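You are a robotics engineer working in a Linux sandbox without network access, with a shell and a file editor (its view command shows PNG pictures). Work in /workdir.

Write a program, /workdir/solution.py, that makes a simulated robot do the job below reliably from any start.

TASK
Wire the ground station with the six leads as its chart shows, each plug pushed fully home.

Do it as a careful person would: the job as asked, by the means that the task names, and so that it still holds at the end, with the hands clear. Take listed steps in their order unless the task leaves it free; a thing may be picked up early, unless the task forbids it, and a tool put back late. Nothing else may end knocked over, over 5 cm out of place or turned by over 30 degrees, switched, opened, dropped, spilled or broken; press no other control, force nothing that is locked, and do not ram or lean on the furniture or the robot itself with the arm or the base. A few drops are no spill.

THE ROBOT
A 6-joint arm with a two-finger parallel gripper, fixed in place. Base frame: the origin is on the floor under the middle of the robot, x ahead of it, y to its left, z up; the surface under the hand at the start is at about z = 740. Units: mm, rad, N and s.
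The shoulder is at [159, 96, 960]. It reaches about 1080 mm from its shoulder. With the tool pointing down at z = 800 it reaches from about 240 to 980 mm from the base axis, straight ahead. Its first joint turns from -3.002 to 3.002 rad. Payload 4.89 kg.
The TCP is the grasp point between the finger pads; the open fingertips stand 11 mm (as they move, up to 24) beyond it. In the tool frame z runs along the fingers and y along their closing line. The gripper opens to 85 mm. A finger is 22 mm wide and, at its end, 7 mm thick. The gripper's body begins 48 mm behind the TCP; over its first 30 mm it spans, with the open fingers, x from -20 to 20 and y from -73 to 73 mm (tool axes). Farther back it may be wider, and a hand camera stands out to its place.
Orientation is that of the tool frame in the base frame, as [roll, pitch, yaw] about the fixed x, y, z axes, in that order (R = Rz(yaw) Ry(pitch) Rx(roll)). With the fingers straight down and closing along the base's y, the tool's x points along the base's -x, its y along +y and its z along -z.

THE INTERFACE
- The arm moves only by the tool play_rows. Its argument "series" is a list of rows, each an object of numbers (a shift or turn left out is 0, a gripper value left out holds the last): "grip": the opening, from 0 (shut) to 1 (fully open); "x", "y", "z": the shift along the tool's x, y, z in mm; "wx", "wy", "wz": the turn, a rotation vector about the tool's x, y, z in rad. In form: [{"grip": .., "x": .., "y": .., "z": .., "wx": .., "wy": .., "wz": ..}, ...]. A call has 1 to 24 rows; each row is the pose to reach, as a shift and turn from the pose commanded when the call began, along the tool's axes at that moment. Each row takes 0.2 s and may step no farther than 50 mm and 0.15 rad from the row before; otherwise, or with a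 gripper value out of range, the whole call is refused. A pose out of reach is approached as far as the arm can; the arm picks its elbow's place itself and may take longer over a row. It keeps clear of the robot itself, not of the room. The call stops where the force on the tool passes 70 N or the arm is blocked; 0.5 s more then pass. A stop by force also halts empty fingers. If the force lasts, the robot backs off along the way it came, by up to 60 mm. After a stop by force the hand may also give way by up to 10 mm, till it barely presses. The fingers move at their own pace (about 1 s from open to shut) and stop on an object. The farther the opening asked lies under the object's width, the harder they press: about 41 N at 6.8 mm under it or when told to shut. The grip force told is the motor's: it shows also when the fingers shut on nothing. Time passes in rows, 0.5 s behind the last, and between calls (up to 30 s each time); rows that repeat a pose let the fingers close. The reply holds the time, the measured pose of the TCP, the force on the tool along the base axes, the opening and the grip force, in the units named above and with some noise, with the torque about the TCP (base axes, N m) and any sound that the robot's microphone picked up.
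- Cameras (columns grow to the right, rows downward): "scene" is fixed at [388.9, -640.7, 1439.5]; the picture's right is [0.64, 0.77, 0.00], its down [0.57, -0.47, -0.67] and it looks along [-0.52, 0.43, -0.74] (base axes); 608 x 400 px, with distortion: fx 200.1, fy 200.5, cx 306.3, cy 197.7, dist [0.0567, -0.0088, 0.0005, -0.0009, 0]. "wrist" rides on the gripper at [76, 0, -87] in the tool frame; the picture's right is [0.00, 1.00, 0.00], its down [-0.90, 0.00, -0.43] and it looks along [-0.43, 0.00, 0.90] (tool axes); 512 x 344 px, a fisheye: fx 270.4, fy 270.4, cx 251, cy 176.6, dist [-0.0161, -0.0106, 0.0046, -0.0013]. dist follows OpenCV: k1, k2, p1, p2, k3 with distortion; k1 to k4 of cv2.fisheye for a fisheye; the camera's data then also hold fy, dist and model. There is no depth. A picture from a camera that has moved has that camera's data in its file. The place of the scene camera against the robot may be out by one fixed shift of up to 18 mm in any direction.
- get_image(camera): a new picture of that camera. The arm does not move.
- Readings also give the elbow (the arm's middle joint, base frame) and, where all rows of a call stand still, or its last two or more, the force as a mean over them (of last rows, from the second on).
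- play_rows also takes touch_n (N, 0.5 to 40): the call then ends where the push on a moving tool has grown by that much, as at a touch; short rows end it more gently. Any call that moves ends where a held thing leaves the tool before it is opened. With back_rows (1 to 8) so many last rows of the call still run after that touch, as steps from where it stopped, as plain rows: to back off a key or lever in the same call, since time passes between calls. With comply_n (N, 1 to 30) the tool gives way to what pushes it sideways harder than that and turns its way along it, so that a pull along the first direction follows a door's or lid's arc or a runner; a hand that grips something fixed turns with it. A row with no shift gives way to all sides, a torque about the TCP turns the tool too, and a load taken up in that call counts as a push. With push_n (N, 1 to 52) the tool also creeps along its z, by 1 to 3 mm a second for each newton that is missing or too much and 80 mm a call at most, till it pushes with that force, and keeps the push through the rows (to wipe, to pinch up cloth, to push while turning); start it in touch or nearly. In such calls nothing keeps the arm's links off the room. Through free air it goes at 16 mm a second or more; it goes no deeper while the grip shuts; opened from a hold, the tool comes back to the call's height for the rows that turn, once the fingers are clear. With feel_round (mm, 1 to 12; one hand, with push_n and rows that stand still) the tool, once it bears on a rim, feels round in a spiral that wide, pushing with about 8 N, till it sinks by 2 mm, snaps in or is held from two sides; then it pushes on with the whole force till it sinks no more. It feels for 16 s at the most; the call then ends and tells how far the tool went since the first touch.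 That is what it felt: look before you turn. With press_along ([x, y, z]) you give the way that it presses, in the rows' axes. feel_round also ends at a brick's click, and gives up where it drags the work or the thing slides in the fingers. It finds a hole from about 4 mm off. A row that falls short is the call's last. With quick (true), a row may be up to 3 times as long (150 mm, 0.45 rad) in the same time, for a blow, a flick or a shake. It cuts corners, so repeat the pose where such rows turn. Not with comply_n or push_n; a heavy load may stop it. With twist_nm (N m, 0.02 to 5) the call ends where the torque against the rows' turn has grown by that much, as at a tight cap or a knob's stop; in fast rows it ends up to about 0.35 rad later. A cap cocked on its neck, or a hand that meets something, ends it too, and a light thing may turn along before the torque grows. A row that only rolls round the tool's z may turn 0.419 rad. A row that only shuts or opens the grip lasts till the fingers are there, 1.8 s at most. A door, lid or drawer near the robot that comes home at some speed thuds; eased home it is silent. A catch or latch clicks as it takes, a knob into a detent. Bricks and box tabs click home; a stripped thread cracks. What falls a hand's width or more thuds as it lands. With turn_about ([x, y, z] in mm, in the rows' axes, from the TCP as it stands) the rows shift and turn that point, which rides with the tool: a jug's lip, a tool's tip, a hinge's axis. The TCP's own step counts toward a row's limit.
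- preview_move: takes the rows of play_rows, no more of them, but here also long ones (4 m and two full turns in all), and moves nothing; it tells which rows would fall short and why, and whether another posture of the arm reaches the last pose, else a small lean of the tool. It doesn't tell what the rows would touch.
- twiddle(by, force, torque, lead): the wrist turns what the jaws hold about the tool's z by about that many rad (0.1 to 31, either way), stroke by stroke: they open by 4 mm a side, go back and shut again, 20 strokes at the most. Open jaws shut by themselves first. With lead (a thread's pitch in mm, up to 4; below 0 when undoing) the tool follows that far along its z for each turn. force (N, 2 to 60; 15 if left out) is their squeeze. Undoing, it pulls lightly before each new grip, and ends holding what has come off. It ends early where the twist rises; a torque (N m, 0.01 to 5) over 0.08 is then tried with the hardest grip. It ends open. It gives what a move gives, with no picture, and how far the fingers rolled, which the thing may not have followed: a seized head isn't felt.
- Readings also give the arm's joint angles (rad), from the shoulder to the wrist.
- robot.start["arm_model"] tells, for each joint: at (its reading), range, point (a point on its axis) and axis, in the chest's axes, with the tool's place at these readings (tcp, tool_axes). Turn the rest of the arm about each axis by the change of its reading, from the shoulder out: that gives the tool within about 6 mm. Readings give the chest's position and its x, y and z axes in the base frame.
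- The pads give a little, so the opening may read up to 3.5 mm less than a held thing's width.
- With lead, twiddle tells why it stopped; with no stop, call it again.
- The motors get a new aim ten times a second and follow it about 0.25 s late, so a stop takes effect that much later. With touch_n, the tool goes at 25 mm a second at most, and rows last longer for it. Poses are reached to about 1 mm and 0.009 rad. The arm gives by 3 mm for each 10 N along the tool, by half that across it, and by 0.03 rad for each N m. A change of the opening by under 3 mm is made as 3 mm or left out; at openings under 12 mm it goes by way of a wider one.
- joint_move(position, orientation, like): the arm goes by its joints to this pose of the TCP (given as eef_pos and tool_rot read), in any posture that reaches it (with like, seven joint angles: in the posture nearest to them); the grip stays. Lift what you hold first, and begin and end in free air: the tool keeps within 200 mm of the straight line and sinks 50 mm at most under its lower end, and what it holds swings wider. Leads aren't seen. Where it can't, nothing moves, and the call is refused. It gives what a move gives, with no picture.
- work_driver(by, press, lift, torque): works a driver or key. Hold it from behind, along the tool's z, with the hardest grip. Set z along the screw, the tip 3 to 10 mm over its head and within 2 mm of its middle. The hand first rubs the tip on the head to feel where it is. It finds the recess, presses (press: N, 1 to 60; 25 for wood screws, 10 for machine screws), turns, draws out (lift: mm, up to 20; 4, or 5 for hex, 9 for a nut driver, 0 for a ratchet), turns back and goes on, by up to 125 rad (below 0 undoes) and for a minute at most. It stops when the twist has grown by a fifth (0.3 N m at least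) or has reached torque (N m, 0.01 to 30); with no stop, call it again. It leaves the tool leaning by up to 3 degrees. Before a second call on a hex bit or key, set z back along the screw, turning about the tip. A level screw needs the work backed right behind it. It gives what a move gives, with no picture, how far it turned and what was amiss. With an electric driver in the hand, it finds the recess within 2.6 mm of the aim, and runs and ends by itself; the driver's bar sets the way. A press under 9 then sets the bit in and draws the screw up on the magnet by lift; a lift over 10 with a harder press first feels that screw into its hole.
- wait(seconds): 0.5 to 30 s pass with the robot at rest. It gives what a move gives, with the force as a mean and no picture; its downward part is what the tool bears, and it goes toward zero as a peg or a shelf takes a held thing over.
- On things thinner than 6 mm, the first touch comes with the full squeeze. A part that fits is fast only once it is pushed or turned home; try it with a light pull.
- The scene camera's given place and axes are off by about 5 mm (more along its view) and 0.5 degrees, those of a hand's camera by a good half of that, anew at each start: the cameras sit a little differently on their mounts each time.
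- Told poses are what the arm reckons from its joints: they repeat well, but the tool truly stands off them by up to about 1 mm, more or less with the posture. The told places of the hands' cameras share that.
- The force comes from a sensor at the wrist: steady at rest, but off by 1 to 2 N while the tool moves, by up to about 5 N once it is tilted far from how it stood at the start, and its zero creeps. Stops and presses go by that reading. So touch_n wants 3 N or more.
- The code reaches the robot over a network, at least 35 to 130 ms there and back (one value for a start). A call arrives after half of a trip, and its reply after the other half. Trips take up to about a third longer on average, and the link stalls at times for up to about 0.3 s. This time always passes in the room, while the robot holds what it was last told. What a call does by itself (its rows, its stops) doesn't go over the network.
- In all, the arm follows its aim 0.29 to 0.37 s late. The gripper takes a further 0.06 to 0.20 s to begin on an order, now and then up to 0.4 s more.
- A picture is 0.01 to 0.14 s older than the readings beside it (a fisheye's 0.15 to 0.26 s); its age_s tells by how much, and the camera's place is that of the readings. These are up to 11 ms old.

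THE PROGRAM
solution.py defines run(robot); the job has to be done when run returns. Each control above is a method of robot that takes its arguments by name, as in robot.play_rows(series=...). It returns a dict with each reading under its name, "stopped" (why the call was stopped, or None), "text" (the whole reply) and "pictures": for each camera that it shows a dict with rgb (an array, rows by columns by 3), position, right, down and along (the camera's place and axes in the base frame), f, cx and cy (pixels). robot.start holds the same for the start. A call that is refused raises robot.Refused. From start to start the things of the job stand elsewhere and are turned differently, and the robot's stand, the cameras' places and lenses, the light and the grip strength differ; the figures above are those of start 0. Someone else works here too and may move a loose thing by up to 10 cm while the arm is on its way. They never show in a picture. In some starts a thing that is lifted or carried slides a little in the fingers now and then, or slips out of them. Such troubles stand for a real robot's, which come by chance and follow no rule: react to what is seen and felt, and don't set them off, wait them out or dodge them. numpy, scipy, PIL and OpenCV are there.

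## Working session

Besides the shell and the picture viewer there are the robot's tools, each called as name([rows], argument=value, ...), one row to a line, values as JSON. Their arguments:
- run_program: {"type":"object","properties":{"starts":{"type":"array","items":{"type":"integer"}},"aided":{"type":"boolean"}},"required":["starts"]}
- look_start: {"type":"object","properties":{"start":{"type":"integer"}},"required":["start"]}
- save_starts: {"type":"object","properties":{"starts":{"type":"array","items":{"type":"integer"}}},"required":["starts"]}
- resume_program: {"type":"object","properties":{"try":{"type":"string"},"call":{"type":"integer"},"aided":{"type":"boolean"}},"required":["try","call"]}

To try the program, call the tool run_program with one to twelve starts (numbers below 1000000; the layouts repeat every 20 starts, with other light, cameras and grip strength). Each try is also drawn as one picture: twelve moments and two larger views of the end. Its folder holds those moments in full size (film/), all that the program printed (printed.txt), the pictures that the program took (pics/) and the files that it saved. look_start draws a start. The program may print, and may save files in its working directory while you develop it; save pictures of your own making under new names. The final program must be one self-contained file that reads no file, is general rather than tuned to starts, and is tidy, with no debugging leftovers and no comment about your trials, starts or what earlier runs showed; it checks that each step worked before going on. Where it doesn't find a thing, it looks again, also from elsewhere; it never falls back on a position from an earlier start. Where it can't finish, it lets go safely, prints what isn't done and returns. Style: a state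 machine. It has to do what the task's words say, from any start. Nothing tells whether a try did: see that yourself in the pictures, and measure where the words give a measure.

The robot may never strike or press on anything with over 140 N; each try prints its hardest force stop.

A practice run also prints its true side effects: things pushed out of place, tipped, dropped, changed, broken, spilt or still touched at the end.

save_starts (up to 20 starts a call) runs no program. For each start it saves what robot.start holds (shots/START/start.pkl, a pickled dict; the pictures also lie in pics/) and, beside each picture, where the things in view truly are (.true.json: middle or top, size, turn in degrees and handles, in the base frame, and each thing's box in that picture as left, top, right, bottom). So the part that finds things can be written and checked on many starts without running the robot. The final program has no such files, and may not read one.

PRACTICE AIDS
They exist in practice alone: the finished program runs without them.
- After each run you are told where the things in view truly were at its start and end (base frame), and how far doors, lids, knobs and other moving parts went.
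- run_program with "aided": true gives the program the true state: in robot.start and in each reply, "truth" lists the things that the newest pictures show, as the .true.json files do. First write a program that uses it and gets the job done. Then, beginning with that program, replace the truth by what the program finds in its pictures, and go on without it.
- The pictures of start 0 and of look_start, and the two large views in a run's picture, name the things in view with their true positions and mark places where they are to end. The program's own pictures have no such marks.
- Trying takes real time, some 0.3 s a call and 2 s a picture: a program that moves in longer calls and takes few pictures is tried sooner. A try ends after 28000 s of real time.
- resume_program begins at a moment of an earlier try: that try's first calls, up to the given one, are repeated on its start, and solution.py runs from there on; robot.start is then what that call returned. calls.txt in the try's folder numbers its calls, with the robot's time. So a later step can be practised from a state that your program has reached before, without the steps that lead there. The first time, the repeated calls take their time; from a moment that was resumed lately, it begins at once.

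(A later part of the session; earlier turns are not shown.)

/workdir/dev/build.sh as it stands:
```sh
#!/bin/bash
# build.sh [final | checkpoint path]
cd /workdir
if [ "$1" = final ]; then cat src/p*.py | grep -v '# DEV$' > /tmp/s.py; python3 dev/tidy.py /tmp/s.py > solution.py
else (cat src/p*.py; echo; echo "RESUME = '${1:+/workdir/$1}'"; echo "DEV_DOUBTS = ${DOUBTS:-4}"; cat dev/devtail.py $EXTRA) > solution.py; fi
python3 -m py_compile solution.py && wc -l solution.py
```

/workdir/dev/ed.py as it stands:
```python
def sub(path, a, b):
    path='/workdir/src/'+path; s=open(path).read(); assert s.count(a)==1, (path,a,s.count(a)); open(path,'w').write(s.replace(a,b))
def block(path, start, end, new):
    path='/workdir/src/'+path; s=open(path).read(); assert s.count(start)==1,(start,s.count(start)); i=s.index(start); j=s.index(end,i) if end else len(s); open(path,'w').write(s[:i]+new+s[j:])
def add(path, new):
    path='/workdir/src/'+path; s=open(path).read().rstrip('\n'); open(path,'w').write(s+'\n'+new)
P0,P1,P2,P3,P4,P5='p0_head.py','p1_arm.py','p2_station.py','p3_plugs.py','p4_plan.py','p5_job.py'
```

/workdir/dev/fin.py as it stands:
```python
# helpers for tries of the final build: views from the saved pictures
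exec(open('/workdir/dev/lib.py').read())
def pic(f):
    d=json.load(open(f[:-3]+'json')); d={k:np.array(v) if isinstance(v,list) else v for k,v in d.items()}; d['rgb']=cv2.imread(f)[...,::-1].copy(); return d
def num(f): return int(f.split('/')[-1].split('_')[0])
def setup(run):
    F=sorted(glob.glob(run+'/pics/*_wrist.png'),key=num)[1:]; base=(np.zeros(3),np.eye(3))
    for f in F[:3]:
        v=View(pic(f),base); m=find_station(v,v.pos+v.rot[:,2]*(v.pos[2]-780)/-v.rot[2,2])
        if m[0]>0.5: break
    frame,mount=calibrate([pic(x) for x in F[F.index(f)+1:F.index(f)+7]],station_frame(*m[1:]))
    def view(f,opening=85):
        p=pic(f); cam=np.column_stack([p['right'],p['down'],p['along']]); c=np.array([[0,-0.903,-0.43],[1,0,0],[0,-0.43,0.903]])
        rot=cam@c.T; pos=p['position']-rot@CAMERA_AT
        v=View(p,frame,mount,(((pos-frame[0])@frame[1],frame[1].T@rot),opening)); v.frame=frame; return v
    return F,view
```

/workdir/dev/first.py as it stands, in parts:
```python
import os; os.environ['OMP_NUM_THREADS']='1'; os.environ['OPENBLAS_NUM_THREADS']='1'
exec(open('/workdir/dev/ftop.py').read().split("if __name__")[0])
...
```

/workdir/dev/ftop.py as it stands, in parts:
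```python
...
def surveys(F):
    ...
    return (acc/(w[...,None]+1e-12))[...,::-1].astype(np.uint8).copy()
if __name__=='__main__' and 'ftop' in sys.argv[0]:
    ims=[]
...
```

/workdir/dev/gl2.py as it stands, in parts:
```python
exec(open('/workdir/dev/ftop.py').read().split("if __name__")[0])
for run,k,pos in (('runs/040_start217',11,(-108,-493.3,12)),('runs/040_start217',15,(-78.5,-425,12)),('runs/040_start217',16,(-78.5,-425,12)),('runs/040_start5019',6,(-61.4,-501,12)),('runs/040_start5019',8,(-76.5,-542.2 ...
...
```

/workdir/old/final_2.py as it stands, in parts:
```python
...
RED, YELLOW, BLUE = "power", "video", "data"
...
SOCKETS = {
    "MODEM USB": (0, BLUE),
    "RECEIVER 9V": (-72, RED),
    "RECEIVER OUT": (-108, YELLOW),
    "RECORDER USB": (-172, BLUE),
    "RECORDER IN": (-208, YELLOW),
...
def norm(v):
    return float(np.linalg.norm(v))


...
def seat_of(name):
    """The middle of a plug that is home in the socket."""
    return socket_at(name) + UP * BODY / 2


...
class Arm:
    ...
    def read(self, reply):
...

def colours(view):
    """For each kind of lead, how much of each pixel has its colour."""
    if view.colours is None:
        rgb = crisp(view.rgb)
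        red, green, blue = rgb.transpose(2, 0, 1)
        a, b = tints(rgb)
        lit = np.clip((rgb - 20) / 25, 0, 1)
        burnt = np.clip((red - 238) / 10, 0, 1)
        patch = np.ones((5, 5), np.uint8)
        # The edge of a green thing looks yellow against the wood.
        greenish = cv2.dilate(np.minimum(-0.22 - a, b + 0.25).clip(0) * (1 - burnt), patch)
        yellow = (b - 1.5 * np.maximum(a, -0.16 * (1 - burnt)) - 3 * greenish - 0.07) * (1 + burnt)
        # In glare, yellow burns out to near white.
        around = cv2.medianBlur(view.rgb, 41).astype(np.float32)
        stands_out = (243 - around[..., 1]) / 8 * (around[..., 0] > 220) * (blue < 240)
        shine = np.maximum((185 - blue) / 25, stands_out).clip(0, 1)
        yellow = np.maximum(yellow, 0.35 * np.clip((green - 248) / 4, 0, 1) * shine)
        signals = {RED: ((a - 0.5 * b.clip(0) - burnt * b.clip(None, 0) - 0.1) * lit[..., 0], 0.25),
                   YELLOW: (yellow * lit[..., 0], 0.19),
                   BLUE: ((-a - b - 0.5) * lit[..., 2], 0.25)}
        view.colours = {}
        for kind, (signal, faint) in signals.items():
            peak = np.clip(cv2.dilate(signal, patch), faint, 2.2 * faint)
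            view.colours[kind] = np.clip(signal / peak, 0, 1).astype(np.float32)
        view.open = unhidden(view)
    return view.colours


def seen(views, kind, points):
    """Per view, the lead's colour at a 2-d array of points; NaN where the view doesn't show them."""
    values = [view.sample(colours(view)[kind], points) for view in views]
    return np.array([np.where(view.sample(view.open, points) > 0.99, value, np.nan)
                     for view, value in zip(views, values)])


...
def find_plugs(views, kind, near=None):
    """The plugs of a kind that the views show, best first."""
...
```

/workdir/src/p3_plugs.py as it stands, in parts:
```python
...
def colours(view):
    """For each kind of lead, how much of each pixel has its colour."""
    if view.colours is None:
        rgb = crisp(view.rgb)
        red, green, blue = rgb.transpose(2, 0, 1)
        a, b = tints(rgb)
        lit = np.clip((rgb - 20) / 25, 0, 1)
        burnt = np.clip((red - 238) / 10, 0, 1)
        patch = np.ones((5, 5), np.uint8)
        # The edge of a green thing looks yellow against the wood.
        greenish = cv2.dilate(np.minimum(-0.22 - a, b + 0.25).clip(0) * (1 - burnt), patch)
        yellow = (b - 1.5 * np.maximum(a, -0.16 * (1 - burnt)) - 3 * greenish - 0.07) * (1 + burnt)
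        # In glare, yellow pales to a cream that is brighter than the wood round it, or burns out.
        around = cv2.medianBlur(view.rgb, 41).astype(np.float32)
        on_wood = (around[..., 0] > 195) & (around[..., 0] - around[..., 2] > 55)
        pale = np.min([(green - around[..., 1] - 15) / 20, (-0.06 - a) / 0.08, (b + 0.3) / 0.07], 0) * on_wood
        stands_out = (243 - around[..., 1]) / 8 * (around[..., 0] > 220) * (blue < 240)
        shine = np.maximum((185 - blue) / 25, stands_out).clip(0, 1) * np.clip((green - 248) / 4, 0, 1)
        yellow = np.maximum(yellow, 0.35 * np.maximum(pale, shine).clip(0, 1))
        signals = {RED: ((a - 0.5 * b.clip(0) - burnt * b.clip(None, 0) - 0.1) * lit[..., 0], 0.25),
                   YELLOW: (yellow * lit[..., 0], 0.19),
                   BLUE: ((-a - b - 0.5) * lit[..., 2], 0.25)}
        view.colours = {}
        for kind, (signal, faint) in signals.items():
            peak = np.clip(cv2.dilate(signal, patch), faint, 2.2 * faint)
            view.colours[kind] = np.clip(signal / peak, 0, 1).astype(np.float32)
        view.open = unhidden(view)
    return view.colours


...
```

View /workdir/view/a.png

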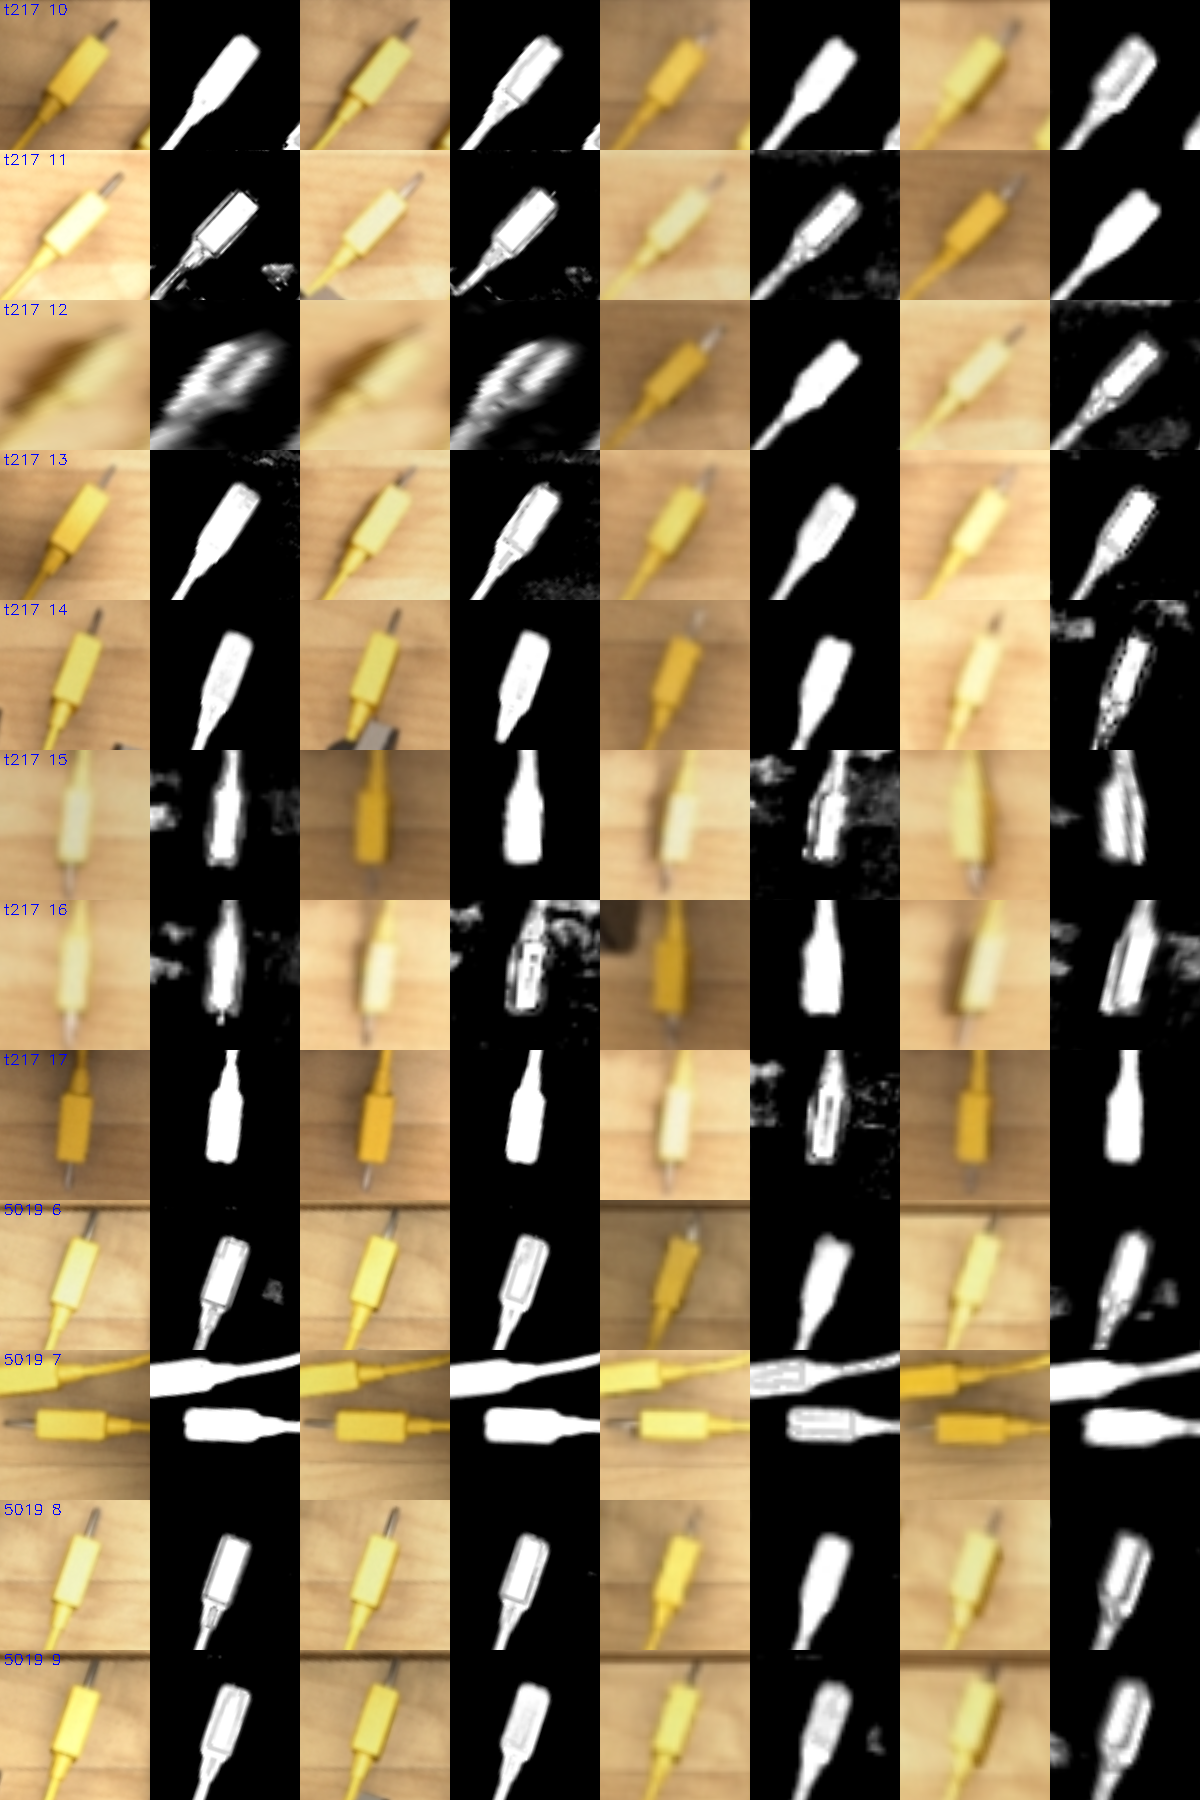

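```bash
cd /workdir && python3 - <<'EOF'
exec(open('/workdir/dev/ed.py').read())
sub(P3,"(green - around[..., 1] - 15) / 20, (-0.06 - a) / 0.08,","(green - around[..., 1] - 18) / 18, (-0.09 - a) / 0.07,")
EOF
cat > dev/cmp.py <<'EOF'
# cmp.py : old and new yellow mask on all surveys of tries of the final build
import os; os.environ['OMP_NUM_THREADS']='1'; os.environ['OPENBLAS_NUM_THREADS']='1'
exec(open('/workdir/dev/ftop.py').read().split("if __name__")[0])
cv2.setNumThreads(1)
import multiprocessing as mp
new=colours
s=open('/workdir/old/final_2.py').read(); exec(s[s.index('def colours'):s.index('def seen')]); old=colours
def one(run):
    global colours
    F,view=setup(run); out=[]
    for k,S in enumerate(surveys(F)):
        if k%2 and k<6: continue
        r=[]
        for colours in (old,new):
            t=time.process_time(); V=[view(f) for f in S]
            P=[p for p in find_plugs(V,YELLOW) if all(norm(p.pos-seat_of(n))>16 for n in SOCKETS)]
            r.append(([(p.pos,p.axis,p.match,repr(p)) for p in P],time.process_time()-t))
        out.append((run,k,r))
    return out
if __name__=='__main__':
    with mp.Pool(2) as pool: R=sum(pool.map(one,sorted(glob.glob('runs/039_*')+glob.glob('runs/040_*')),1),[])
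    pickle.dump(R,open('/tmp/cmp.pkl','wb')); D=[]
    for run,k,((A,ta),(B,tb)) in R:
        for a in A:
            m=[b for b in B if norm(a[0]-b[0])<8]
            if not m: print(run[-5:],k,'only old',a[3])
            else:
                D.append((a[2],m[0][2],norm(a[0]-m[0][0])))
                if a[1]@m[0][1]<0.98 or m[0][2]<a[2]-0.06: print(run[-5:],k,'differs',a[3],m[0][3])
        for b in B:
            if not any(norm(a[0]-b[0])<8 for a in A): print(run[-5:],k,'only new',b[3])
    D=np.array(D); np.set_printoptions(precision=2); print(len(R),len(D),np.percentile(D,[0,2,10,50,90,100],axis=0).T,'time',np.mean([[r[2][0][1],r[2][1][1]] for r in R],0))
EOF
time python3 dev/cmp.py
```

```text
Still running in the background as job /tmp/bash_jobs.1000/3ce663962bc6 (pid 12081).
```

```bash
cd /workdir && cat /tmp/bash_jobs.1000/3ce663962bc6/stdout /tmp/bash_jobs.1000/3ce663962bc6/stderr | cut -c1-200; python3 dev/gl.py | cut -c1-200
```

```text
rt206 10 only new v(-330.4 -472.8 0.6 h66 t-32 r25 m0.49)
rt217 4 only new v(-89.3 -559.9 6.0 h-39 t-0 r0 m0.73)
rt217 15 only new v(-77.3 -425.5 8.1 h174 t14 r4 m0.76)
t5019 2 only old v(-236.8 -244.6 9.5 h-81 t14 r-5 m0.49)
t5019 2 only new v(-239.9 -233.5 6.0 h-70 t-0 r0 m0.70)
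t5019 4 only old v(-234.8 -196.9 8.0 h84 t-1 r-24 m0.49)
t5019 9 only new v(-76.5 -542.6 6.0 h-19 t-0 r0 m0.76)
263 699 [[0.47 0.6  0.75 0.87 0.91 0.95]
 [0.47 0.61 0.79 0.88 0.92 0.95]
 [0.   0.   0.   0.05 0.68 4.44]] time [2.39 2.44]

real	11m26.499s
user	22m21.937s
sys	0m5.088s
rt217 10 [v(-67.8 -524.0 6.0 h-38 t-0 r0 m0.80), v(-89.4 -559.9 6.0 h-39 t-0 r0 m0.77)]
      near v(-67.8 -524.0 6.0 h-38 t-0 r0 m0.80) -> v(-67.3 -524.0 6.0 h-38 t-0 r0 m0.96)
rt217 11 [v(-107.7 -494.1 6.0 h-43 t-0 r0 m0.76), v(-103.4 -548.5 6.0 h-33 t-0 r0 m0.72)]
      near v(-107.7 -494.1 6.0 h-43 t-0 r0 m0.76) -> v(-106.9 -493.8 6.0 h-44 t-0 r0 m0.83)
rt217 12 [v(-107.6 -494.0 6.0 h-44 t-0 r0 m0.76), v(-103.5 -548.4 6.0 h-33 t-0 r0 m0.75)]
      near v(-107.6 -494.0 6.0 h-44 t-0 r0 m0.76) -> v(-108.0 -491.5 6.0 h-44 t-0 r0 m0.57)
rt217 13 [v(-107.4 -493.9 6.0 h-44 t-0 r0 m0.78), v(-103.0 -548.5 6.0 h-33 t-0 r0 m0.78)]
      near v(-103.0 -548.5 6.0 h-33 t-0 r0 m0.78) -> v(-102.6 -548.8 6.0 h-33 t-0 r0 m0.95)
rt217 14 [v(-109.8 -578.6 6.0 h-23 t-0 r0 m0.78), v(-92.0 -497.7 6.0 h-21 t-0 r0 m0.75)]
      near v(-92.0 -497.7 6.0 h-21 t-0 r0 m0.75) -> v(-90.9 -497.7 6.0 h-21 t-0 r0 m0.97)
rt217 15 [v(-77.3 -425.5 8.1 h174 t14 r4 m0.76)]
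rt217 16 [v(-77.0 -425.4 7.4 h173 t15 r3 m0.74)]
rt217 17 [v(-78.0 -425.2 8.4 h173 t14 r6 m0.80)]
      near v(-78.0 -425.2 8.4 h173 t14 r6 m0.80) -> v(-78.8 -425.0 8.4 h174 t14 r6 m0.99)
t5019 6 [v(-223.7 -204.9 6.0 h98 t-0 r0 m0.87), v(-242.2 -223.2 6.0 h89 t-0 r0 m0.87), v(-61.6 -501.2 6.0 h-19 t-0 r0 m0.82), v(-76.9 -542.3 6.0 h-19 t-0 r0 m0.76)]
      near v(-61.6 -501.2 6.0 h-19 t-0 r0 m0.82) -> v(-61.2 -500.8 6.0 h-19 t-0 r0 m0.87)
t5019 7 [v(-242.2 -224.1 6.0 h89 t-0 r0 m0.84), v(-223.6 -205.1 6.0 h97 t-0 r0 m0.84), v(-61.8 -501.0 6.0 h-19 t-0 r0 m0.81), v(-76.8 -542.5 6.0 h-20 t-0 r0 m0.76)]
      near v(-242.2 -224.1 6.0 h89 t-0 r0 m0.84) -> v(-242.1 -222.5 6.0 h89 t-0 r0 m0.98)
t5019 8 [v(-242.3 -223.7 6.0 h88 t-0 r0 m0.86), v(-223.6 -205.5 6.0 h97 t-0 r0 m0.83), v(-62.7 -500.6 6.0 h-19 t-0 r0 m0.79), v(-77.1 -542.3 6.0 h-19 t-0 r0 m0.76)]
      near v(-77.1 -542.3 6.0 h-19 t-0 r0 m0.76) -> v(-76.0 -542.2 6.0 h-19 t-0 r0 m0.84)
t5019 9 [v(-223.6 -205.8 6.0 h97 t-0 r0 m0.82), v(-242.2 -224.3 6.0 h88 t-0 r0 m0.80), v(-76.5 -542.6 6.0 h-19 t-0 r0 m0.76), v(-62.5 -500.8 6.0 h-19 t-0 r0 m0.75)]
      near v(-62.5 -500.8 6.0 h-19 t-0 r0 m0.75) -> v(-61.3 -500.8 6.0 h-19 t-0 r0 m0.94)
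```

```bash
cd /workdir && cat src/p5_job.py | grep -v '# DEV$'
```

```text
# ---------------------------------------------------------------- the job

TRIES = 24  # for each link
STOPS = 12  # blocked moves in all
RIM_FORCE, BIND_FORCE, SEAT_FORCE, MOST_FORCE = 9.5, 18.0, 20.0, 26.0
LEAP = 3.2  # a plug that snaps in leaps at least this far, unless a cord lies under its shoulder
PROBES = [(0, 0), (-1.5, 0), (1.5, 0), (0, -1.4), (0, 1.4), (-3, 0), (3, 0),
          (-1.5, -1.4), (1.5, 1.4), (-1.5, 1.4), (1.5, -1.4), (-4.5, 0), (4.5, 0)]
WIPE = [(-12, 0, 12), (-12, 0, 1.2), (-3, 9, 1.2), (6, 9, 1.2), (-3, -9, 1.2), (6, -9, 1.2), (9, 0, 0.8),
        (32, 0, -0.5), (32, 0, 14), (0, 0, 14)]  # the pin's way over a socket: x, y and height


class Job:
    """The state machine: each state is a method that returns the next state, or None at the end."""

    def __init__(self, robot):
        self.robot, self.arm = robot, Arm(robot)
        self.random = np.random.default_rng(0)
        self.tries = dict.fromkeys(CHART, 0)
        self.searches = self.stops = 0
        self.plugged = {}       # for each socket that has its plug, the plan that brought it there
        self.rises = {}         # how high each of those plugs last seemed to stand
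        self.offsets = []       # how far from the aim the seats were felt to be
        self.views, self.close_views, self.loose = [], [], []
        self.doubts = 0         # rounds since a plug last went in
        self.stuck = 0          # of those, the rounds since a lead was last laid out anew
        self.attempts = []      # the places of the plugs that were tried in vain
        self.in_work = None     # the link whose lead was last handled
        self.before = []        # where the other leads' plugs lay when that lead was taken
        self.expected = None    # where its free plug should lie
        self.socket = self.plug = self.planner = self.plan = self.held = None




    def run(self):
        state = self.locate
        while state:
            try:
                state = state()
            except (Blocked, self.robot.Refused):
                self.stops += 1
                state = self.back_off if self.stops <= STOPS + 2 else self.report

    # ---- finding things

    def locate(self):
        """Find the station from above, first where the scene camera suggests, then all round."""
        arm = self.arm
        arm.use_frame(np.zeros(3), np.eye(3))
        bearing = heading_of(self.robot.start["eef_pos"])
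        scene = View(self.robot.start["pictures"]["scene"], arm.frame)
        score, modem, heading = find_station(scene, toward(bearing) * 550)
        places = [modem - toward(heading + math.pi / 2) * 260] if score > 0.4 else []
        places += [toward(bearing + change) * 750 for change in (0, 0.5, -0.5, 1.0, -1.0)]
        for place in places[self.searches:]:
            self.searches += 1
            side = heading_of(place)
            over = toward(side) * np.clip(norm(place[:2]) - 20, 560, 700) + UP * (TABLE_Z + 410)
            if arm.go([(over, tool_frame(side, -0.15))], FULL_OPENING):
                score, modem, heading = find_station(arm.view(), place)
                if score > 0.5:
                    arm.use_frame(*station_frame(modem, heading))
                    return self.calibrate
        return self.report

    def calibrate(self):
        """Look at the sockets from many sides, to fix both the station and the camera's mount."""
        pictures = []
        for y, tilts, roll, distance in CALIBRATION:
            poses = (look_pose(np.array([0, y, SOCKET_Z]), tool_frame(0, tilt) @ turn(UP * roll), distance)
                     for tilt in tilts)
            if any(self.arm.go([pose], 0) for pose in poses):
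                pictures.append(self.arm.picture())
        result = calibrate(pictures, self.arm.frame) if len(pictures) > 2 else None
        if result is None:
            return self.locate
        frame, self.arm.mount = result
        self.arm.use_frame(*frame)
        return self.survey

    def survey(self):
        """Look over the table from end to end; after a round in vain, from other places."""
        arm = self.arm
        shift = self.random.uniform((-70, -55), (30, 55)) * (self.doubts > 0)
        self.views, self.close_views = self.close_views, []
        for i in range(7)[::1 if arm.pose[0][1] > -300 else -1]:
            x, tilt = ((-100, 0.06), (-140, -0.3))[i % 2]
            target = np.r_[shift + (x, 30 - 110 * i), 0]
            poses = (look_pose(target, tool_frame(0, tilt + more), 385) for more in (0, 0.15, -0.15, 0.35))
            if any(arm.go(arm.overhead(pose), FULL_OPENING) for pose in poses):
                self.views.append(arm.view())
        return self.inspect

    def inspect(self):
        """See whether the plugs that were put in are still there. A pop tells that one has come loose."""
        rises = {name: rise_of(self.views, name) for name in self.plugged}
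        gone = [name for name in rises if rises[name] is None]
        for name in gone:
            del self.plugged[name], rises[name]
            self.in_work = None
        growth = {name: rise - self.rises.get(name, 0) for name, rise in rises.items()}
        popped, self.arm.pops, self.rises = self.arm.pops > len(gone), 0, rises
        self.find_loose()
        if popped and growth and max(growth.values()) > 2:
            self.socket = max(growth, key=growth.get)
            return self.retake
        return self.choose

    def find_loose(self):
        self.loose = [plug for kind in PAINT for plug in find_plugs(self.views, kind)
                      if all(norm(plug.pos - seat_of(name)) > 16 for name in self.plugged)]
        self.planner = Planner(self.arm, self.plugged, self.views, self.loose)

    def free_ends(self, plugs, anchor):
        """The plugs that may belong to the lead whose other end is in that socket, each with its doubt."""
        def doubt(plug):
            partner, flat = cord_of(self.views, plug, plugs)
            stayed = any(norm(plug.pos - old.pos) < 8 and plug.axis @ old.axis > 0.95 for old in self.before)
            astray = 0 if self.expected is None else min(norm(plug.pos - self.expected), 160) / 40
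            too_far = max(0, norm(plug.pos - socket_at(anchor)) - 260) / 15
            unclear = 30 * max(0, 0.8 - plug.match) + 2 * (plug.pos[2] > 60)
            return 10 * (partner is not None) + 3 * flat + 4.5 * stayed + astray + too_far + unclear
        ends = sorted(((doubt(plug), plug) for plug in plugs), key=lambda end: end[0])
        return [end for end in ends if end[0] < min(8.5, ends[0][0] + 1.5)]

    def choose(self):
        """Pick the next socket and a plug for it: a lead that is half in comes first."""
        todo = [link for link in CHART if not self.plugged.keys() >= set(link) and self.tries[link] < TRIES]
        if not todo:
            return self.finish
        link = max(todo, key=lambda link: len(self.plugged.keys() & link) - self.tries[link] // 12 / 2)
        self.tries[link] += 1
        self.doubts += 1
        self.stuck += 1
        self.socket, other = link[::-1] if link[0] in self.plugged else link
        anchored, kind = other in self.plugged, SOCKETS[self.socket][1]
        half_in = [name for name in self.plugged
                   if other_end(name) not in self.plugged and SOCKETS[name][1] == kind]
        if anchored and (self.stuck > 5 or len(half_in) > 1 and self.in_work != link):
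            self.socket, self.stuck, self.in_work = other, 0, link
            return self.retake
        plugs = [plug for plug in self.loose if plug.kind == kind]
        if self.in_work != link:
            self.before, self.expected, self.in_work = [], None, link
        if anchored:
            ends = self.free_ends(plugs, other)
        else:
            count = sum(SOCKETS[name][1] == kind and name not in self.plugged for name in SOCKETS)
            ends = [(norm(plug.pos - socket_at(self.socket)) / 80 + 25 * max(0, 0.8 - plug.match), plug)
                    for plug in plugs[:count]]
        best = self.best_plan(ends, socket_at(other) if anchored else None)
        if best is None:
            self.stuck += 1
            return self.survey
        self.plug, self.plan = best
        self.attempts.append(self.plug.pos)
        if anchored:
            self.expected = self.plug.pos
        elif self.plan.spot is None:
            self.before, self.expected = self.plan.others, self.plan.landing
        return self.approach

    def failures(self, plug):
        return sum(norm(plug.pos - place) < 10 for place in self.attempts)

    def best_plan(self, ends, anchor):
        """One of the plugs and the plan for it, or None. What has failed before is less and less liked."""
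        def chance():
            return self.random.uniform(0, min(self.doubts - 1, 3) * 1.5)
        ends = sorted(ends, key=lambda end: end[0] + 2 * self.failures(end[1]))
        options = []
        for cost, plug in ends[:4]:
            if not options or cost < min(option[0] for option in options):
                plan = self.planner.direct(plug, self.socket, anchor is not None, chance)
                if plan is not None:
                    options.append((cost + plan.cost + 5 * self.failures(plug), plug, plan))
        for cost, plug in ends[:2]:
            if all(option[0] > cost + 9 for option in options):
                plan = self.planner.restage(plug, anchor, chance, self.failures(plug))
                if plan is not None:
                    options.append((cost + plan.cost + self.failures(plug), plug, plan))
        return min(options, key=lambda option: option[0])[1:] if options else None

    # ---- taking a plug

    def approach(self):
        """Look at the plug from close by and follow it if it lies a little off."""
        arm, plug, grasp = self.arm, self.plug, self.plan.grasp
        look = approach_of(grasp.pose)[0]
        if not arm.go(arm.overhead(look), max(grasp.opening, 28)):
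            return self.survey
        views = [arm.view()]
        for side in (40, -40):
            pose = shifted(look, look[1][:, 1] * side + UP * 10)
            if self.planner.hand_fits([pose], 28) and arm.go([pose]):
                views.append(arm.view())
                break
        beside = [other for other in self.loose
                  if other.kind == plug.kind and other is not plug and norm(other.pos - plug.pos) < 22]
        outline = Outline(views, plug.kind, plug.pos, beside)
        now = outline.fit(plug.pos, plug.rot, FLAT) if outline.views else plug
        enough = min(0.65, plug.match - 0.05) - 0.08 * min(self.failures(plug) - 1, 3)
        if now.match < enough or norm(now.pos - plug.pos) > 5 or now.axis @ plug.axis < 0.97:
            self.close_views = views
            return self.survey
        outline = Outline(views + self.views, plug.kind, now.pos, beside)
        now = settle(outline, outline.fit(now.pos, now.rot))
        change = turn(swing(plug.axis, now.axis)) if grasp.width > CORD else np.eye(3)
        grasp.pose = (now.pos + change @ (grasp.pose[0] - plug.pos), change @ grasp.pose[1])
        on_edge = np.abs(grasp.pose[1][:, 1] @ now.rot[:, 1:]).min() > 0.42
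        if grasp.width > CORD and plug.kind != BLUE and on_edge:
            grasp.slack = 5.2  # the fingers may find it across its corners
        self.plug = now
        self.planner.plugs = [other for kind in PAINT
                              for other in find_plugs(views + self.views, kind, grasp.pose[0])]
        if self.planner.meets_plug(grasp, now):
            self.close_views = views
            return self.survey
        return self.grip

    def grip(self):
        """Lower the fingers round the plug and shut them; the opening tells whether they have it alone."""
        arm, grasp = self.arm, self.plan.grasp
        look, over, pose = approach_of(grasp.pose)
        arm.move(between(arm.aim, look, 25) + between(look, over, 20), grasp.opening)
        stopped = arm.play(between(arm.aim, pose, 4) + [pose] * 2, touch_n=6)
        if norm(arm.pose[0] - pose[0]) > 5:
            return self.let_go
        arm.ease(UP * bool(stopped))
        for _ in range(2):
            arm.move([arm.aim], 0, rest=1)
            if grasp.explains(arm.opening):
                pos, rot = arm.pose
                self.held = Plug(self.plug.kind, (self.plug.pos - pos) @ rot * (1, 0, 1), grasp.held.rot)
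                return self.lift
            if arm.opening < grasp.width:
                break
            arm.move([arm.aim], grasp.opening, rest=0)
            arm.move([shifted(arm.aim, UP * 2.5)], rest=1)
        return self.let_go

    def retake(self):
        """Draw a plug out of its socket, to put it in afresh; a lead that is then free is laid out anew."""
        arm, name = self.arm, self.socket
        self.plan = self.plugged[name]
        grasp, lean = self.plan.grasp, self.plan.lean
        self.planner = Planner(arm, self.plugged.keys() - {name}, self.views, self.loose)
        pose = shifted(over_socket(grasp.held, name, lean, 1.5 - PIN[grasp.held.kind]), self.offset())
        first, second = withdrawal(pose)
        if not arm.go(arm.overhead(second), grasp.width + RELEASE_GAP):
            return self.survey
        arm.move(between(arm.aim, first, 15) + between(first, pose, 6), touch_n=10)
        arm.move([arm.aim], 0, rest=1)
        if not grasp.explains(arm.opening):
            return self.release
        del self.plugged[name]
        self.held = Plug(grasp.held.kind, grasp.held.pos, grasp.held.rot)
        arm.ease(UP * (PIN[self.held.kind] + 12), 3)
        arm.pops = 0
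        return self.lay_out if other_end(name) not in self.plugged else self.align

    def lay_out(self):
        """Have the free plug of the held lead come down on a clear place."""
        self.in_work = next(link for link in CHART if self.socket in link)
        self.before, self.expected = self.loose, self.planner.landing(self.socket, self.loose)[0]
        self.plan = replace(self.plan, landing=self.expected)
        self.arm.go(self.planner.way_to_socket(self.held, self.socket, self.plan.lean)[:1], step=25)
        return self.carry

    def held_now(self):
        pos, rot = self.arm.pose
        return Plug(self.held.kind, pos + rot @ self.held.pos, rot @ self.held.rot)

    def check_hold(self):
        """Measure how far the plug has slid along itself in the fingers. Tells whether it still sits well."""
        view, grasp = self.arm.view(), self.plan.grasp
        slide = slide_of(view, self.held_now(), grasp.width)
        if slide is None or not grasp.explains(self.arm.opening):
            return False
        self.held.pos = self.held.along(slide)
        return -4.5 < (self.held.pos - grasp.held.pos) @ self.held.axis < 7

    def lift(self):
        """Lift the plug off the table, and go on to its socket or to the spot that was planned for it."""
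        arm, plan = self.arm, self.plan
        arm.move(between(arm.aim, shifted(arm.aim, UP * LIFT), 9), rest=1)
        if plan.spot is None:
            return self.carry
        self.stuck -= 0.6  # a plug that is laid better is some headway
        return self.let_go if self.lay(plan.spot, plan.grasp.pose) else self.put_down

    def carry(self):
        """Take the plug to its socket by the first way that is clear."""
        arm, plan = self.arm, self.plan
        if self.check_hold():
            for way in self.planner.ways(self.held, arm.aim, self.socket, plan.lean, plan.landing):
                if self.planner.clear_path([arm.aim] + way[:-1], plan.grasp.width) and arm.go(way, step=25):
                    return self.align
        return self.put_down

    # ---- plugging in

    def align(self):
        """Over the socket, see once more how the plug sits in the fingers."""
        return self.insert if self.check_hold() else self.put_down

    def offset(self):
        return np.median(self.offsets, 0) * (1, 1, 0) if self.offsets else np.zeros(3)

    def is_home(self, leap):
        """Whether the held plug has snapped in and stands as low as the others did."""
        level = np.median(self.offsets, 0)[2] if self.offsets else 1.0
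        return leap is not None and self.height() < level + (2.0 if leap > LEAP else 0.7)

    def height(self):
        """How far the held plug stands above its seat."""
        return self.held_now().pos[2] - seat_of(self.socket)[2]

    def rock(self):
        """Keep up the push and rock a plug that binds about its pin."""
        arm = self.arm
        pos, rot = arm.aim
        pivot = pos + rot @ self.held.along(BODY / 2 + PIN[self.held.kind] - 4)
        tilts = [turn(toward(angle) * 0.055) for angle in np.arange(2, 14) * math.tau / 8]
        arm.play([(pivot + tilt @ (pos - pivot), tilt @ rot) for tilt in tilts] + [arm.aim] * 2)

    def press(self, start):
        """Push down from that pose, giving way sideways. Gives the plug's leap at the snap, or None."""
        arm = self.arm
        arm.move(between(arm.aim, start, 6), rest=1)
        rest, leap, rocks = arm.force, None, 0
        for _ in range(24):
            force, height = arm.force - rest, self.height()
            entered, snapped = height < PIN[self.held.kind] - 1.7, leap is not None
            if entered and not snapped and rocks < 3 and force[2] > BIND_FORCE + 3 * rocks:
                rocks += 1
                self.rock()
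            elif force[2] > (SEAT_FORCE if snapped else MOST_FORCE if entered else RIM_FORCE):
                break
            else:
                give = np.clip(force * 0.25, -0.8, 0.8)
                if entered:  # a pin that is found far off is aslant, and the hand pulls it upright
                    astray = self.held_now().pos - seat_of(self.socket) - self.offset()
                    give = np.clip(np.clip(astray + give, -3, 3) - astray, -1.2, 1.2)
                upright = turn(turn_vector(start[1] @ arm.pose[1].T) * 0.7 * (force[2] > 5))
                arm.play([(arm.aim[0] + (give[0], give[1], -2.5), upright @ arm.aim[1])] * 2)
            if arm.heard("snap") and not snapped:
                leap = height - self.height()
        return leap

    def sweep(self, way):
        """Wipe a cord off the socket with the pin of the held plug."""
        for x, y, height in WIPE:
            pose = shifted(over_socket(self.held, self.socket, self.plan.lean, height), (X * x + Y * y) * way)
            self.arm.play(between(self.arm.aim, pose, 4) + [pose], touch_n=4)

    def insert(self):
        """Push the plug home. If it meets the rim, try all round; if a cord is in the way, wipe it off."""
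        arm, lean, pin = self.arm, self.plan.lean, PIN[self.held.kind]
        probes, sweeps, pops = list(PROBES), [-1, 1, -1], arm.pops
        while probes:
            aside = self.offset() + plug_axes(lean) @ (*probes[0], 0)
            leap = self.press(shifted(over_socket(self.held, self.socket, lean, 3), aside))
            arm.ease(np.zeros(3))
            height = self.height()
            if self.is_home(leap):
                self.offsets.append(self.held_now().pos - seat_of(self.socket))
                self.plugged[self.socket] = self.plan
                self.held, self.doubts, self.stuck, self.attempts = None, 0, 0, []
                return self.release
            arm.ease(UP * (pin + 6 - height), 3)
            arm.pops = min(arm.pops, pops)
            if height < pin - 1.7 and not self.check_hold():
                break
            if sweeps and (leap is not None or height < 3.5 or height > pin + 2.3):
                self.sweep(sweeps.pop(0))
            else:
                probes.pop(0)
        arm.move(between(arm.aim, self.planner.way_to_socket(self.held, self.socket, lean)[0], 10))
        return self.put_down

    def release(self):
        """Open the fingers and draw them back from a plug in its socket."""
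        arm = self.arm
        arm.move([arm.aim], max(self.plan.grasp.width + RELEASE_GAP, arm.opening + 7), rest=1)
        first, second = withdrawal(arm.aim)
        arm.move(between(arm.aim, first, 10) + between(first, second, 15))
        return self.survey

    # ---- recovering

    def lay(self, spot, start):
        """Bring the held plug down on the spot till it touches; tells whether the arm can get there."""
        arm = self.arm
        up, over, end = self.planner.way_to_spot(self.held, start, spot)
        corners = [up, over, shifted(end, UP * 20)]
        if not self.planner.hand_fits([over, end], 30) or not arm.go(corners, step=25):
            return False
        arm.play(between(arm.aim, end, 4) + [end], touch_n=5)
        self.expected = spot.pos
        return True

    def put_down(self):
        """Lay the held plug on the table."""
        other, height = other_end(self.socket), self.arm.pose[0][2]
        if height > TRAVEL_Z:
            self.arm.ease(UP * (TRAVEL_Z - 60 - height), 25)
        spots = self.planner.spots(self.held_now(), socket_at(other) if other in self.plugged else None)
        for spot in spots[:30]:
            if self.lay(spot, self.arm.pose):
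                break
        return self.let_go

    def let_go(self):
        """Open the fingers and rise from a plug on the table."""
        arm = self.arm
        self.held = None
        arm.ease(np.zeros(3))
        arm.move([arm.aim], max(self.plan.grasp.opening, arm.opening + 4), rest=1)
        arm.move(between(arm.aim, shifted(arm.aim, UP * 40 - arm.aim[1][:, 2] * 30), 15), rest=0)
        return self.survey

    def back_off(self):
        """After a stop: rise a little with a plug that is still held, or else draw the hand back."""
        arm = self.arm
        if self.held is not None and arm.opening > 1 and self.stops <= STOPS:
            arm.ease(UP * 20 * (arm.pose[0][2] < TRAVEL_Z))
            arm.aim = arm.pose
            return self.put_down
        self.held, self.expected = None, None
        arm.play([arm.aim] * 4, max(arm.opening, 25))
        arm.ease(UP * 30 - arm.aim[1][:, 2] * 30, 15)
        arm.aim = arm.pose
        if self.stops > STOPS:
            return self.finish
        return self.survey if arm.mount.any() else self.locate

    def finish(self):
        """Leave the hand above the work."""
        if self.arm.pose[0][2] < TRAVEL_Z - 30:
            self.arm.go(self.arm.overhead(self.arm.aim)[:1])
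        return self.report

    def report(self):
        """Print what is not done."""
        missing = [name for name in SOCKETS if name not in self.plugged]
        print("Not plugged in: " + ", ".join(missing) if missing else "All six leads are plugged in.")
        return None


def run(robot):
    Job(robot).run()
```

```bash
cd /workdir && timeout 560 python3 dev/bench.py | cut -c1-330; dev/build.sh final; python3 dev/lint.py; diff old/final_2.py solution.py; awk 'length>112' solution.py | head; md5sum solution.py
```

```text
('029_start54', 25, 'video') [v(-121.9 -578.0 6.0 h-29 t-0 r0 m0.90), v(-101.1 -539.2 6.0 h-29 t-0 r0 m0.88), v(-129.6 -244.9 6.0 h76 t-0 r0 m0.71), v(-111.1 -252.5 6.7 h48 t-11 r80 m0.69)]
('029_start54', 41, 'video') [v(-110.9 -253.0 6.8 h46 t-11 r-10 m0.71), v(-130.5 -246.2 8.4 h75 t-1 r22 m0.65), v(-147.9 -300.5 2.1 h79 t6 r-6 m0.50)]
('029_start54', 43, 'video') [v(-129.8 -245.7 6.0 h74 t-0 r0 m0.75), v(-110.5 -253.6 6.0 h45 t-0 r0 m0.72), v(-71.2 -664.6 1.0 h128 t-45 r41 m0.50)]
('029_start54', 55, 'video') [v(-144.6 -198.4 6.0 h48 t-0 r0 m0.77), v(-137.9 -216.7 6.0 h22 t-0 r0 m0.73), v(-203.6 -256.3 2.6 h-140 t4 r-8 m0.51), v(-228.1 -279.8 6.0 h-135 t-0 r0 m0.49)]
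('028_start66', 21, 'power') [p(-120.8 -353.1 8.6 h-86 t9 r-31 m0.52)]
('028_start66', 27, 'power') [p(-127.6 -317.4 9.7 h-165 t14 r1 m0.84), p(-104.7 -356.9 6.0 h22 t-0 r0 m0.79), p(-121.8 -340.6 6.0 h51 t-0 r0 m0.75)]
('029_start58', 37, 'power') [p(-112.4 -289.2 7.3 h-141 t3 r6 m0.79)]
('029_start58', 67, 'video') [v(-193.3 -483.0 6.0 h-11 t-0 r0 m0.85), v(-207.8 -523.7 6.0 h-21 t-0 r0 m0.83)]
power missed [] match pct 0,5,50 [0.74, 0.82, 0.88] err mean [-0.97, -0.33, -0.24] sd [0.98, 1.13, 0.44] notflat 0 / 144 ghosts [p(-192.2 -397.4 1.0 h17 t-0 r-1 m0.51), p(-200.2 -399.9 0.9 h15 t1 r-1 m0.50)]
video missed [] match pct 0,5,50 [0.81, 0.86, 0.89] err mean [-3.21, -0.66, -0.23] sd [1.19, 1.03, 0.44] notflat 0 / 96 ghosts []
data missed [] match pct 0,5,50 [0.72, 0.88, 0.91] err mean [0.7, -0.78, -0.41] sd [0.2, 0.7, 0.03] notflat 1 / 48 ghosts []
1596 solution.py
undefined set()
[]
547c547
<         # In glare, yellow burns out to near white.
---
>         # In glare, yellow pales to a cream that is brighter than the wood round it, or burns out.
548a549,550
>         on_wood = (around[..., 0] > 195) & (around[..., 0] - around[..., 2] > 55)
>         pale = np.min([(green - around[..., 1] - 18) / 18, (-0.09 - a) / 0.07, (b + 0.3) / 0.07], 0) * on_wood
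550,551c552,553
<         shine = np.maximum((185 - blue) / 25, stands_out).clip(0, 1)
<         yellow = np.maximum(yellow, 0.35 * np.clip((green - 248) / 4, 0, 1) * shine)
---
>         shine = np.maximum((185 - blue) / 25, stands_out).clip(0, 1) * np.clip((green - 248) / 4, 0, 1)
>         yellow = np.maximum(yellow, 0.35 * np.maximum(pale, shine).clip(0, 1))
88330f678b354474495cc2c45ea720d7  solution.py
```

```bash
cd /workdir && cp solution.py old/final_3.py && rm -rf old/src_f3 && cp -r src old/src_f3 && cat dev/endcheck.py && cat dev/rounds.py
```

```text
# endcheck.py run... : the socket row as the last survey saw it, one strip a run
exec(open('/workdir/dev/lib.py').read())
def pic(f):
    d=json.load(open(f[:-3]+'json')); d={k:np.array(v) if isinstance(v,list) else v for k,v in d.items()}; d['rgb']=cv2.imread(f)[...,::-1].copy(); return d
strips=[]
for run in sys.argv[1:]:
    F=sorted(glob.glob(run+'/pics/*_wrist.png'),key=lambda f:int(f.split('/')[-1].split('_')[0])); F=[f for f in F if not f.split('/')[-1].startswith('000')]
    base=(np.zeros(3),np.eye(3)); best=None
    for f in F[:2]:
        v=View(pic(f),base); m=find_station(v,v.pos+v.rot[:,2]*(v.pos[2]-780)/-v.rot[2,2])
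        if m[0]>0.5: best=m; break
    frame,mount=calibrate([pic(x) for x in F[F.index(f)+1:F.index(f)+7]],station_frame(*best[1:]))
    V=[View(pic(f),frame,mount) for f in F[-7:]]; tiles=[]
    for name,(y,kind) in SOCKETS.items():
        v=min(V,key=lambda v:abs(v.pos[1]-y)+0.2*(v.pos[0]+400))
        t=v.sample(v.rgb,grid(np.array([-4,y,0.]),UP,Y,np.arange(92,28,-0.42),np.arange(22,-22,-0.42)))[...,::-1].copy()
        for z in (43,69): t[int((92-z)/0.42),:14]=t[int((92-z)/0.42),-14:]=(0,255,0)
        tiles.append(t)
    s=np.hstack(tiles); cv2.putText(s,run.split('start')[1],(3,14),0,0.5,(0,255,255),1); strips.append(s)
cv2.imwrite('view/a.png',np.vstack(strips))
# rounds.py run... : the rounds between surveys that were not the plain look, look, held, held
import sys,glob,json
for run in sys.argv[1:]:
    F=sorted((f for f in glob.glob(run+'/pics/*_wrist.json')),key=lambda f:int(f.split('/')[-1].split('_')[0]))[1:]
    T=[float(l.split()[1]) for l in open(run+'/calls.txt') if 'get_image' in l]
    Z=[json.load(open(f))['position'][2] for f in F]; N=[f.split('/')[-1].split('_')[0] for f in F]
    assert len(T)==len(F),(len(T),len(F))
    i=7; rounds=[]; cur=[]
    while i<len(F):
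        if all(z>1040 for z in Z[i:i+6]) and i+6<=len(F):
            if i>8: rounds.append(cur)
            cur=[]; j=i
            while j<len(F) and j<i+7 and Z[j]>1040: j+=1
            i=j
        else: cur.append(i); i+=1
    odd=['r%d:%s'%(k,','.join(N[i] for i in r)) + ('' if len(r)!=4 else '(slow)') for k,r in enumerate(rounds) if len(r)!=4 or T[r[-1]+1]-T[r[-1]]>38]
    print(run.split('start')[1],'rounds',len(rounds),*odd)
```

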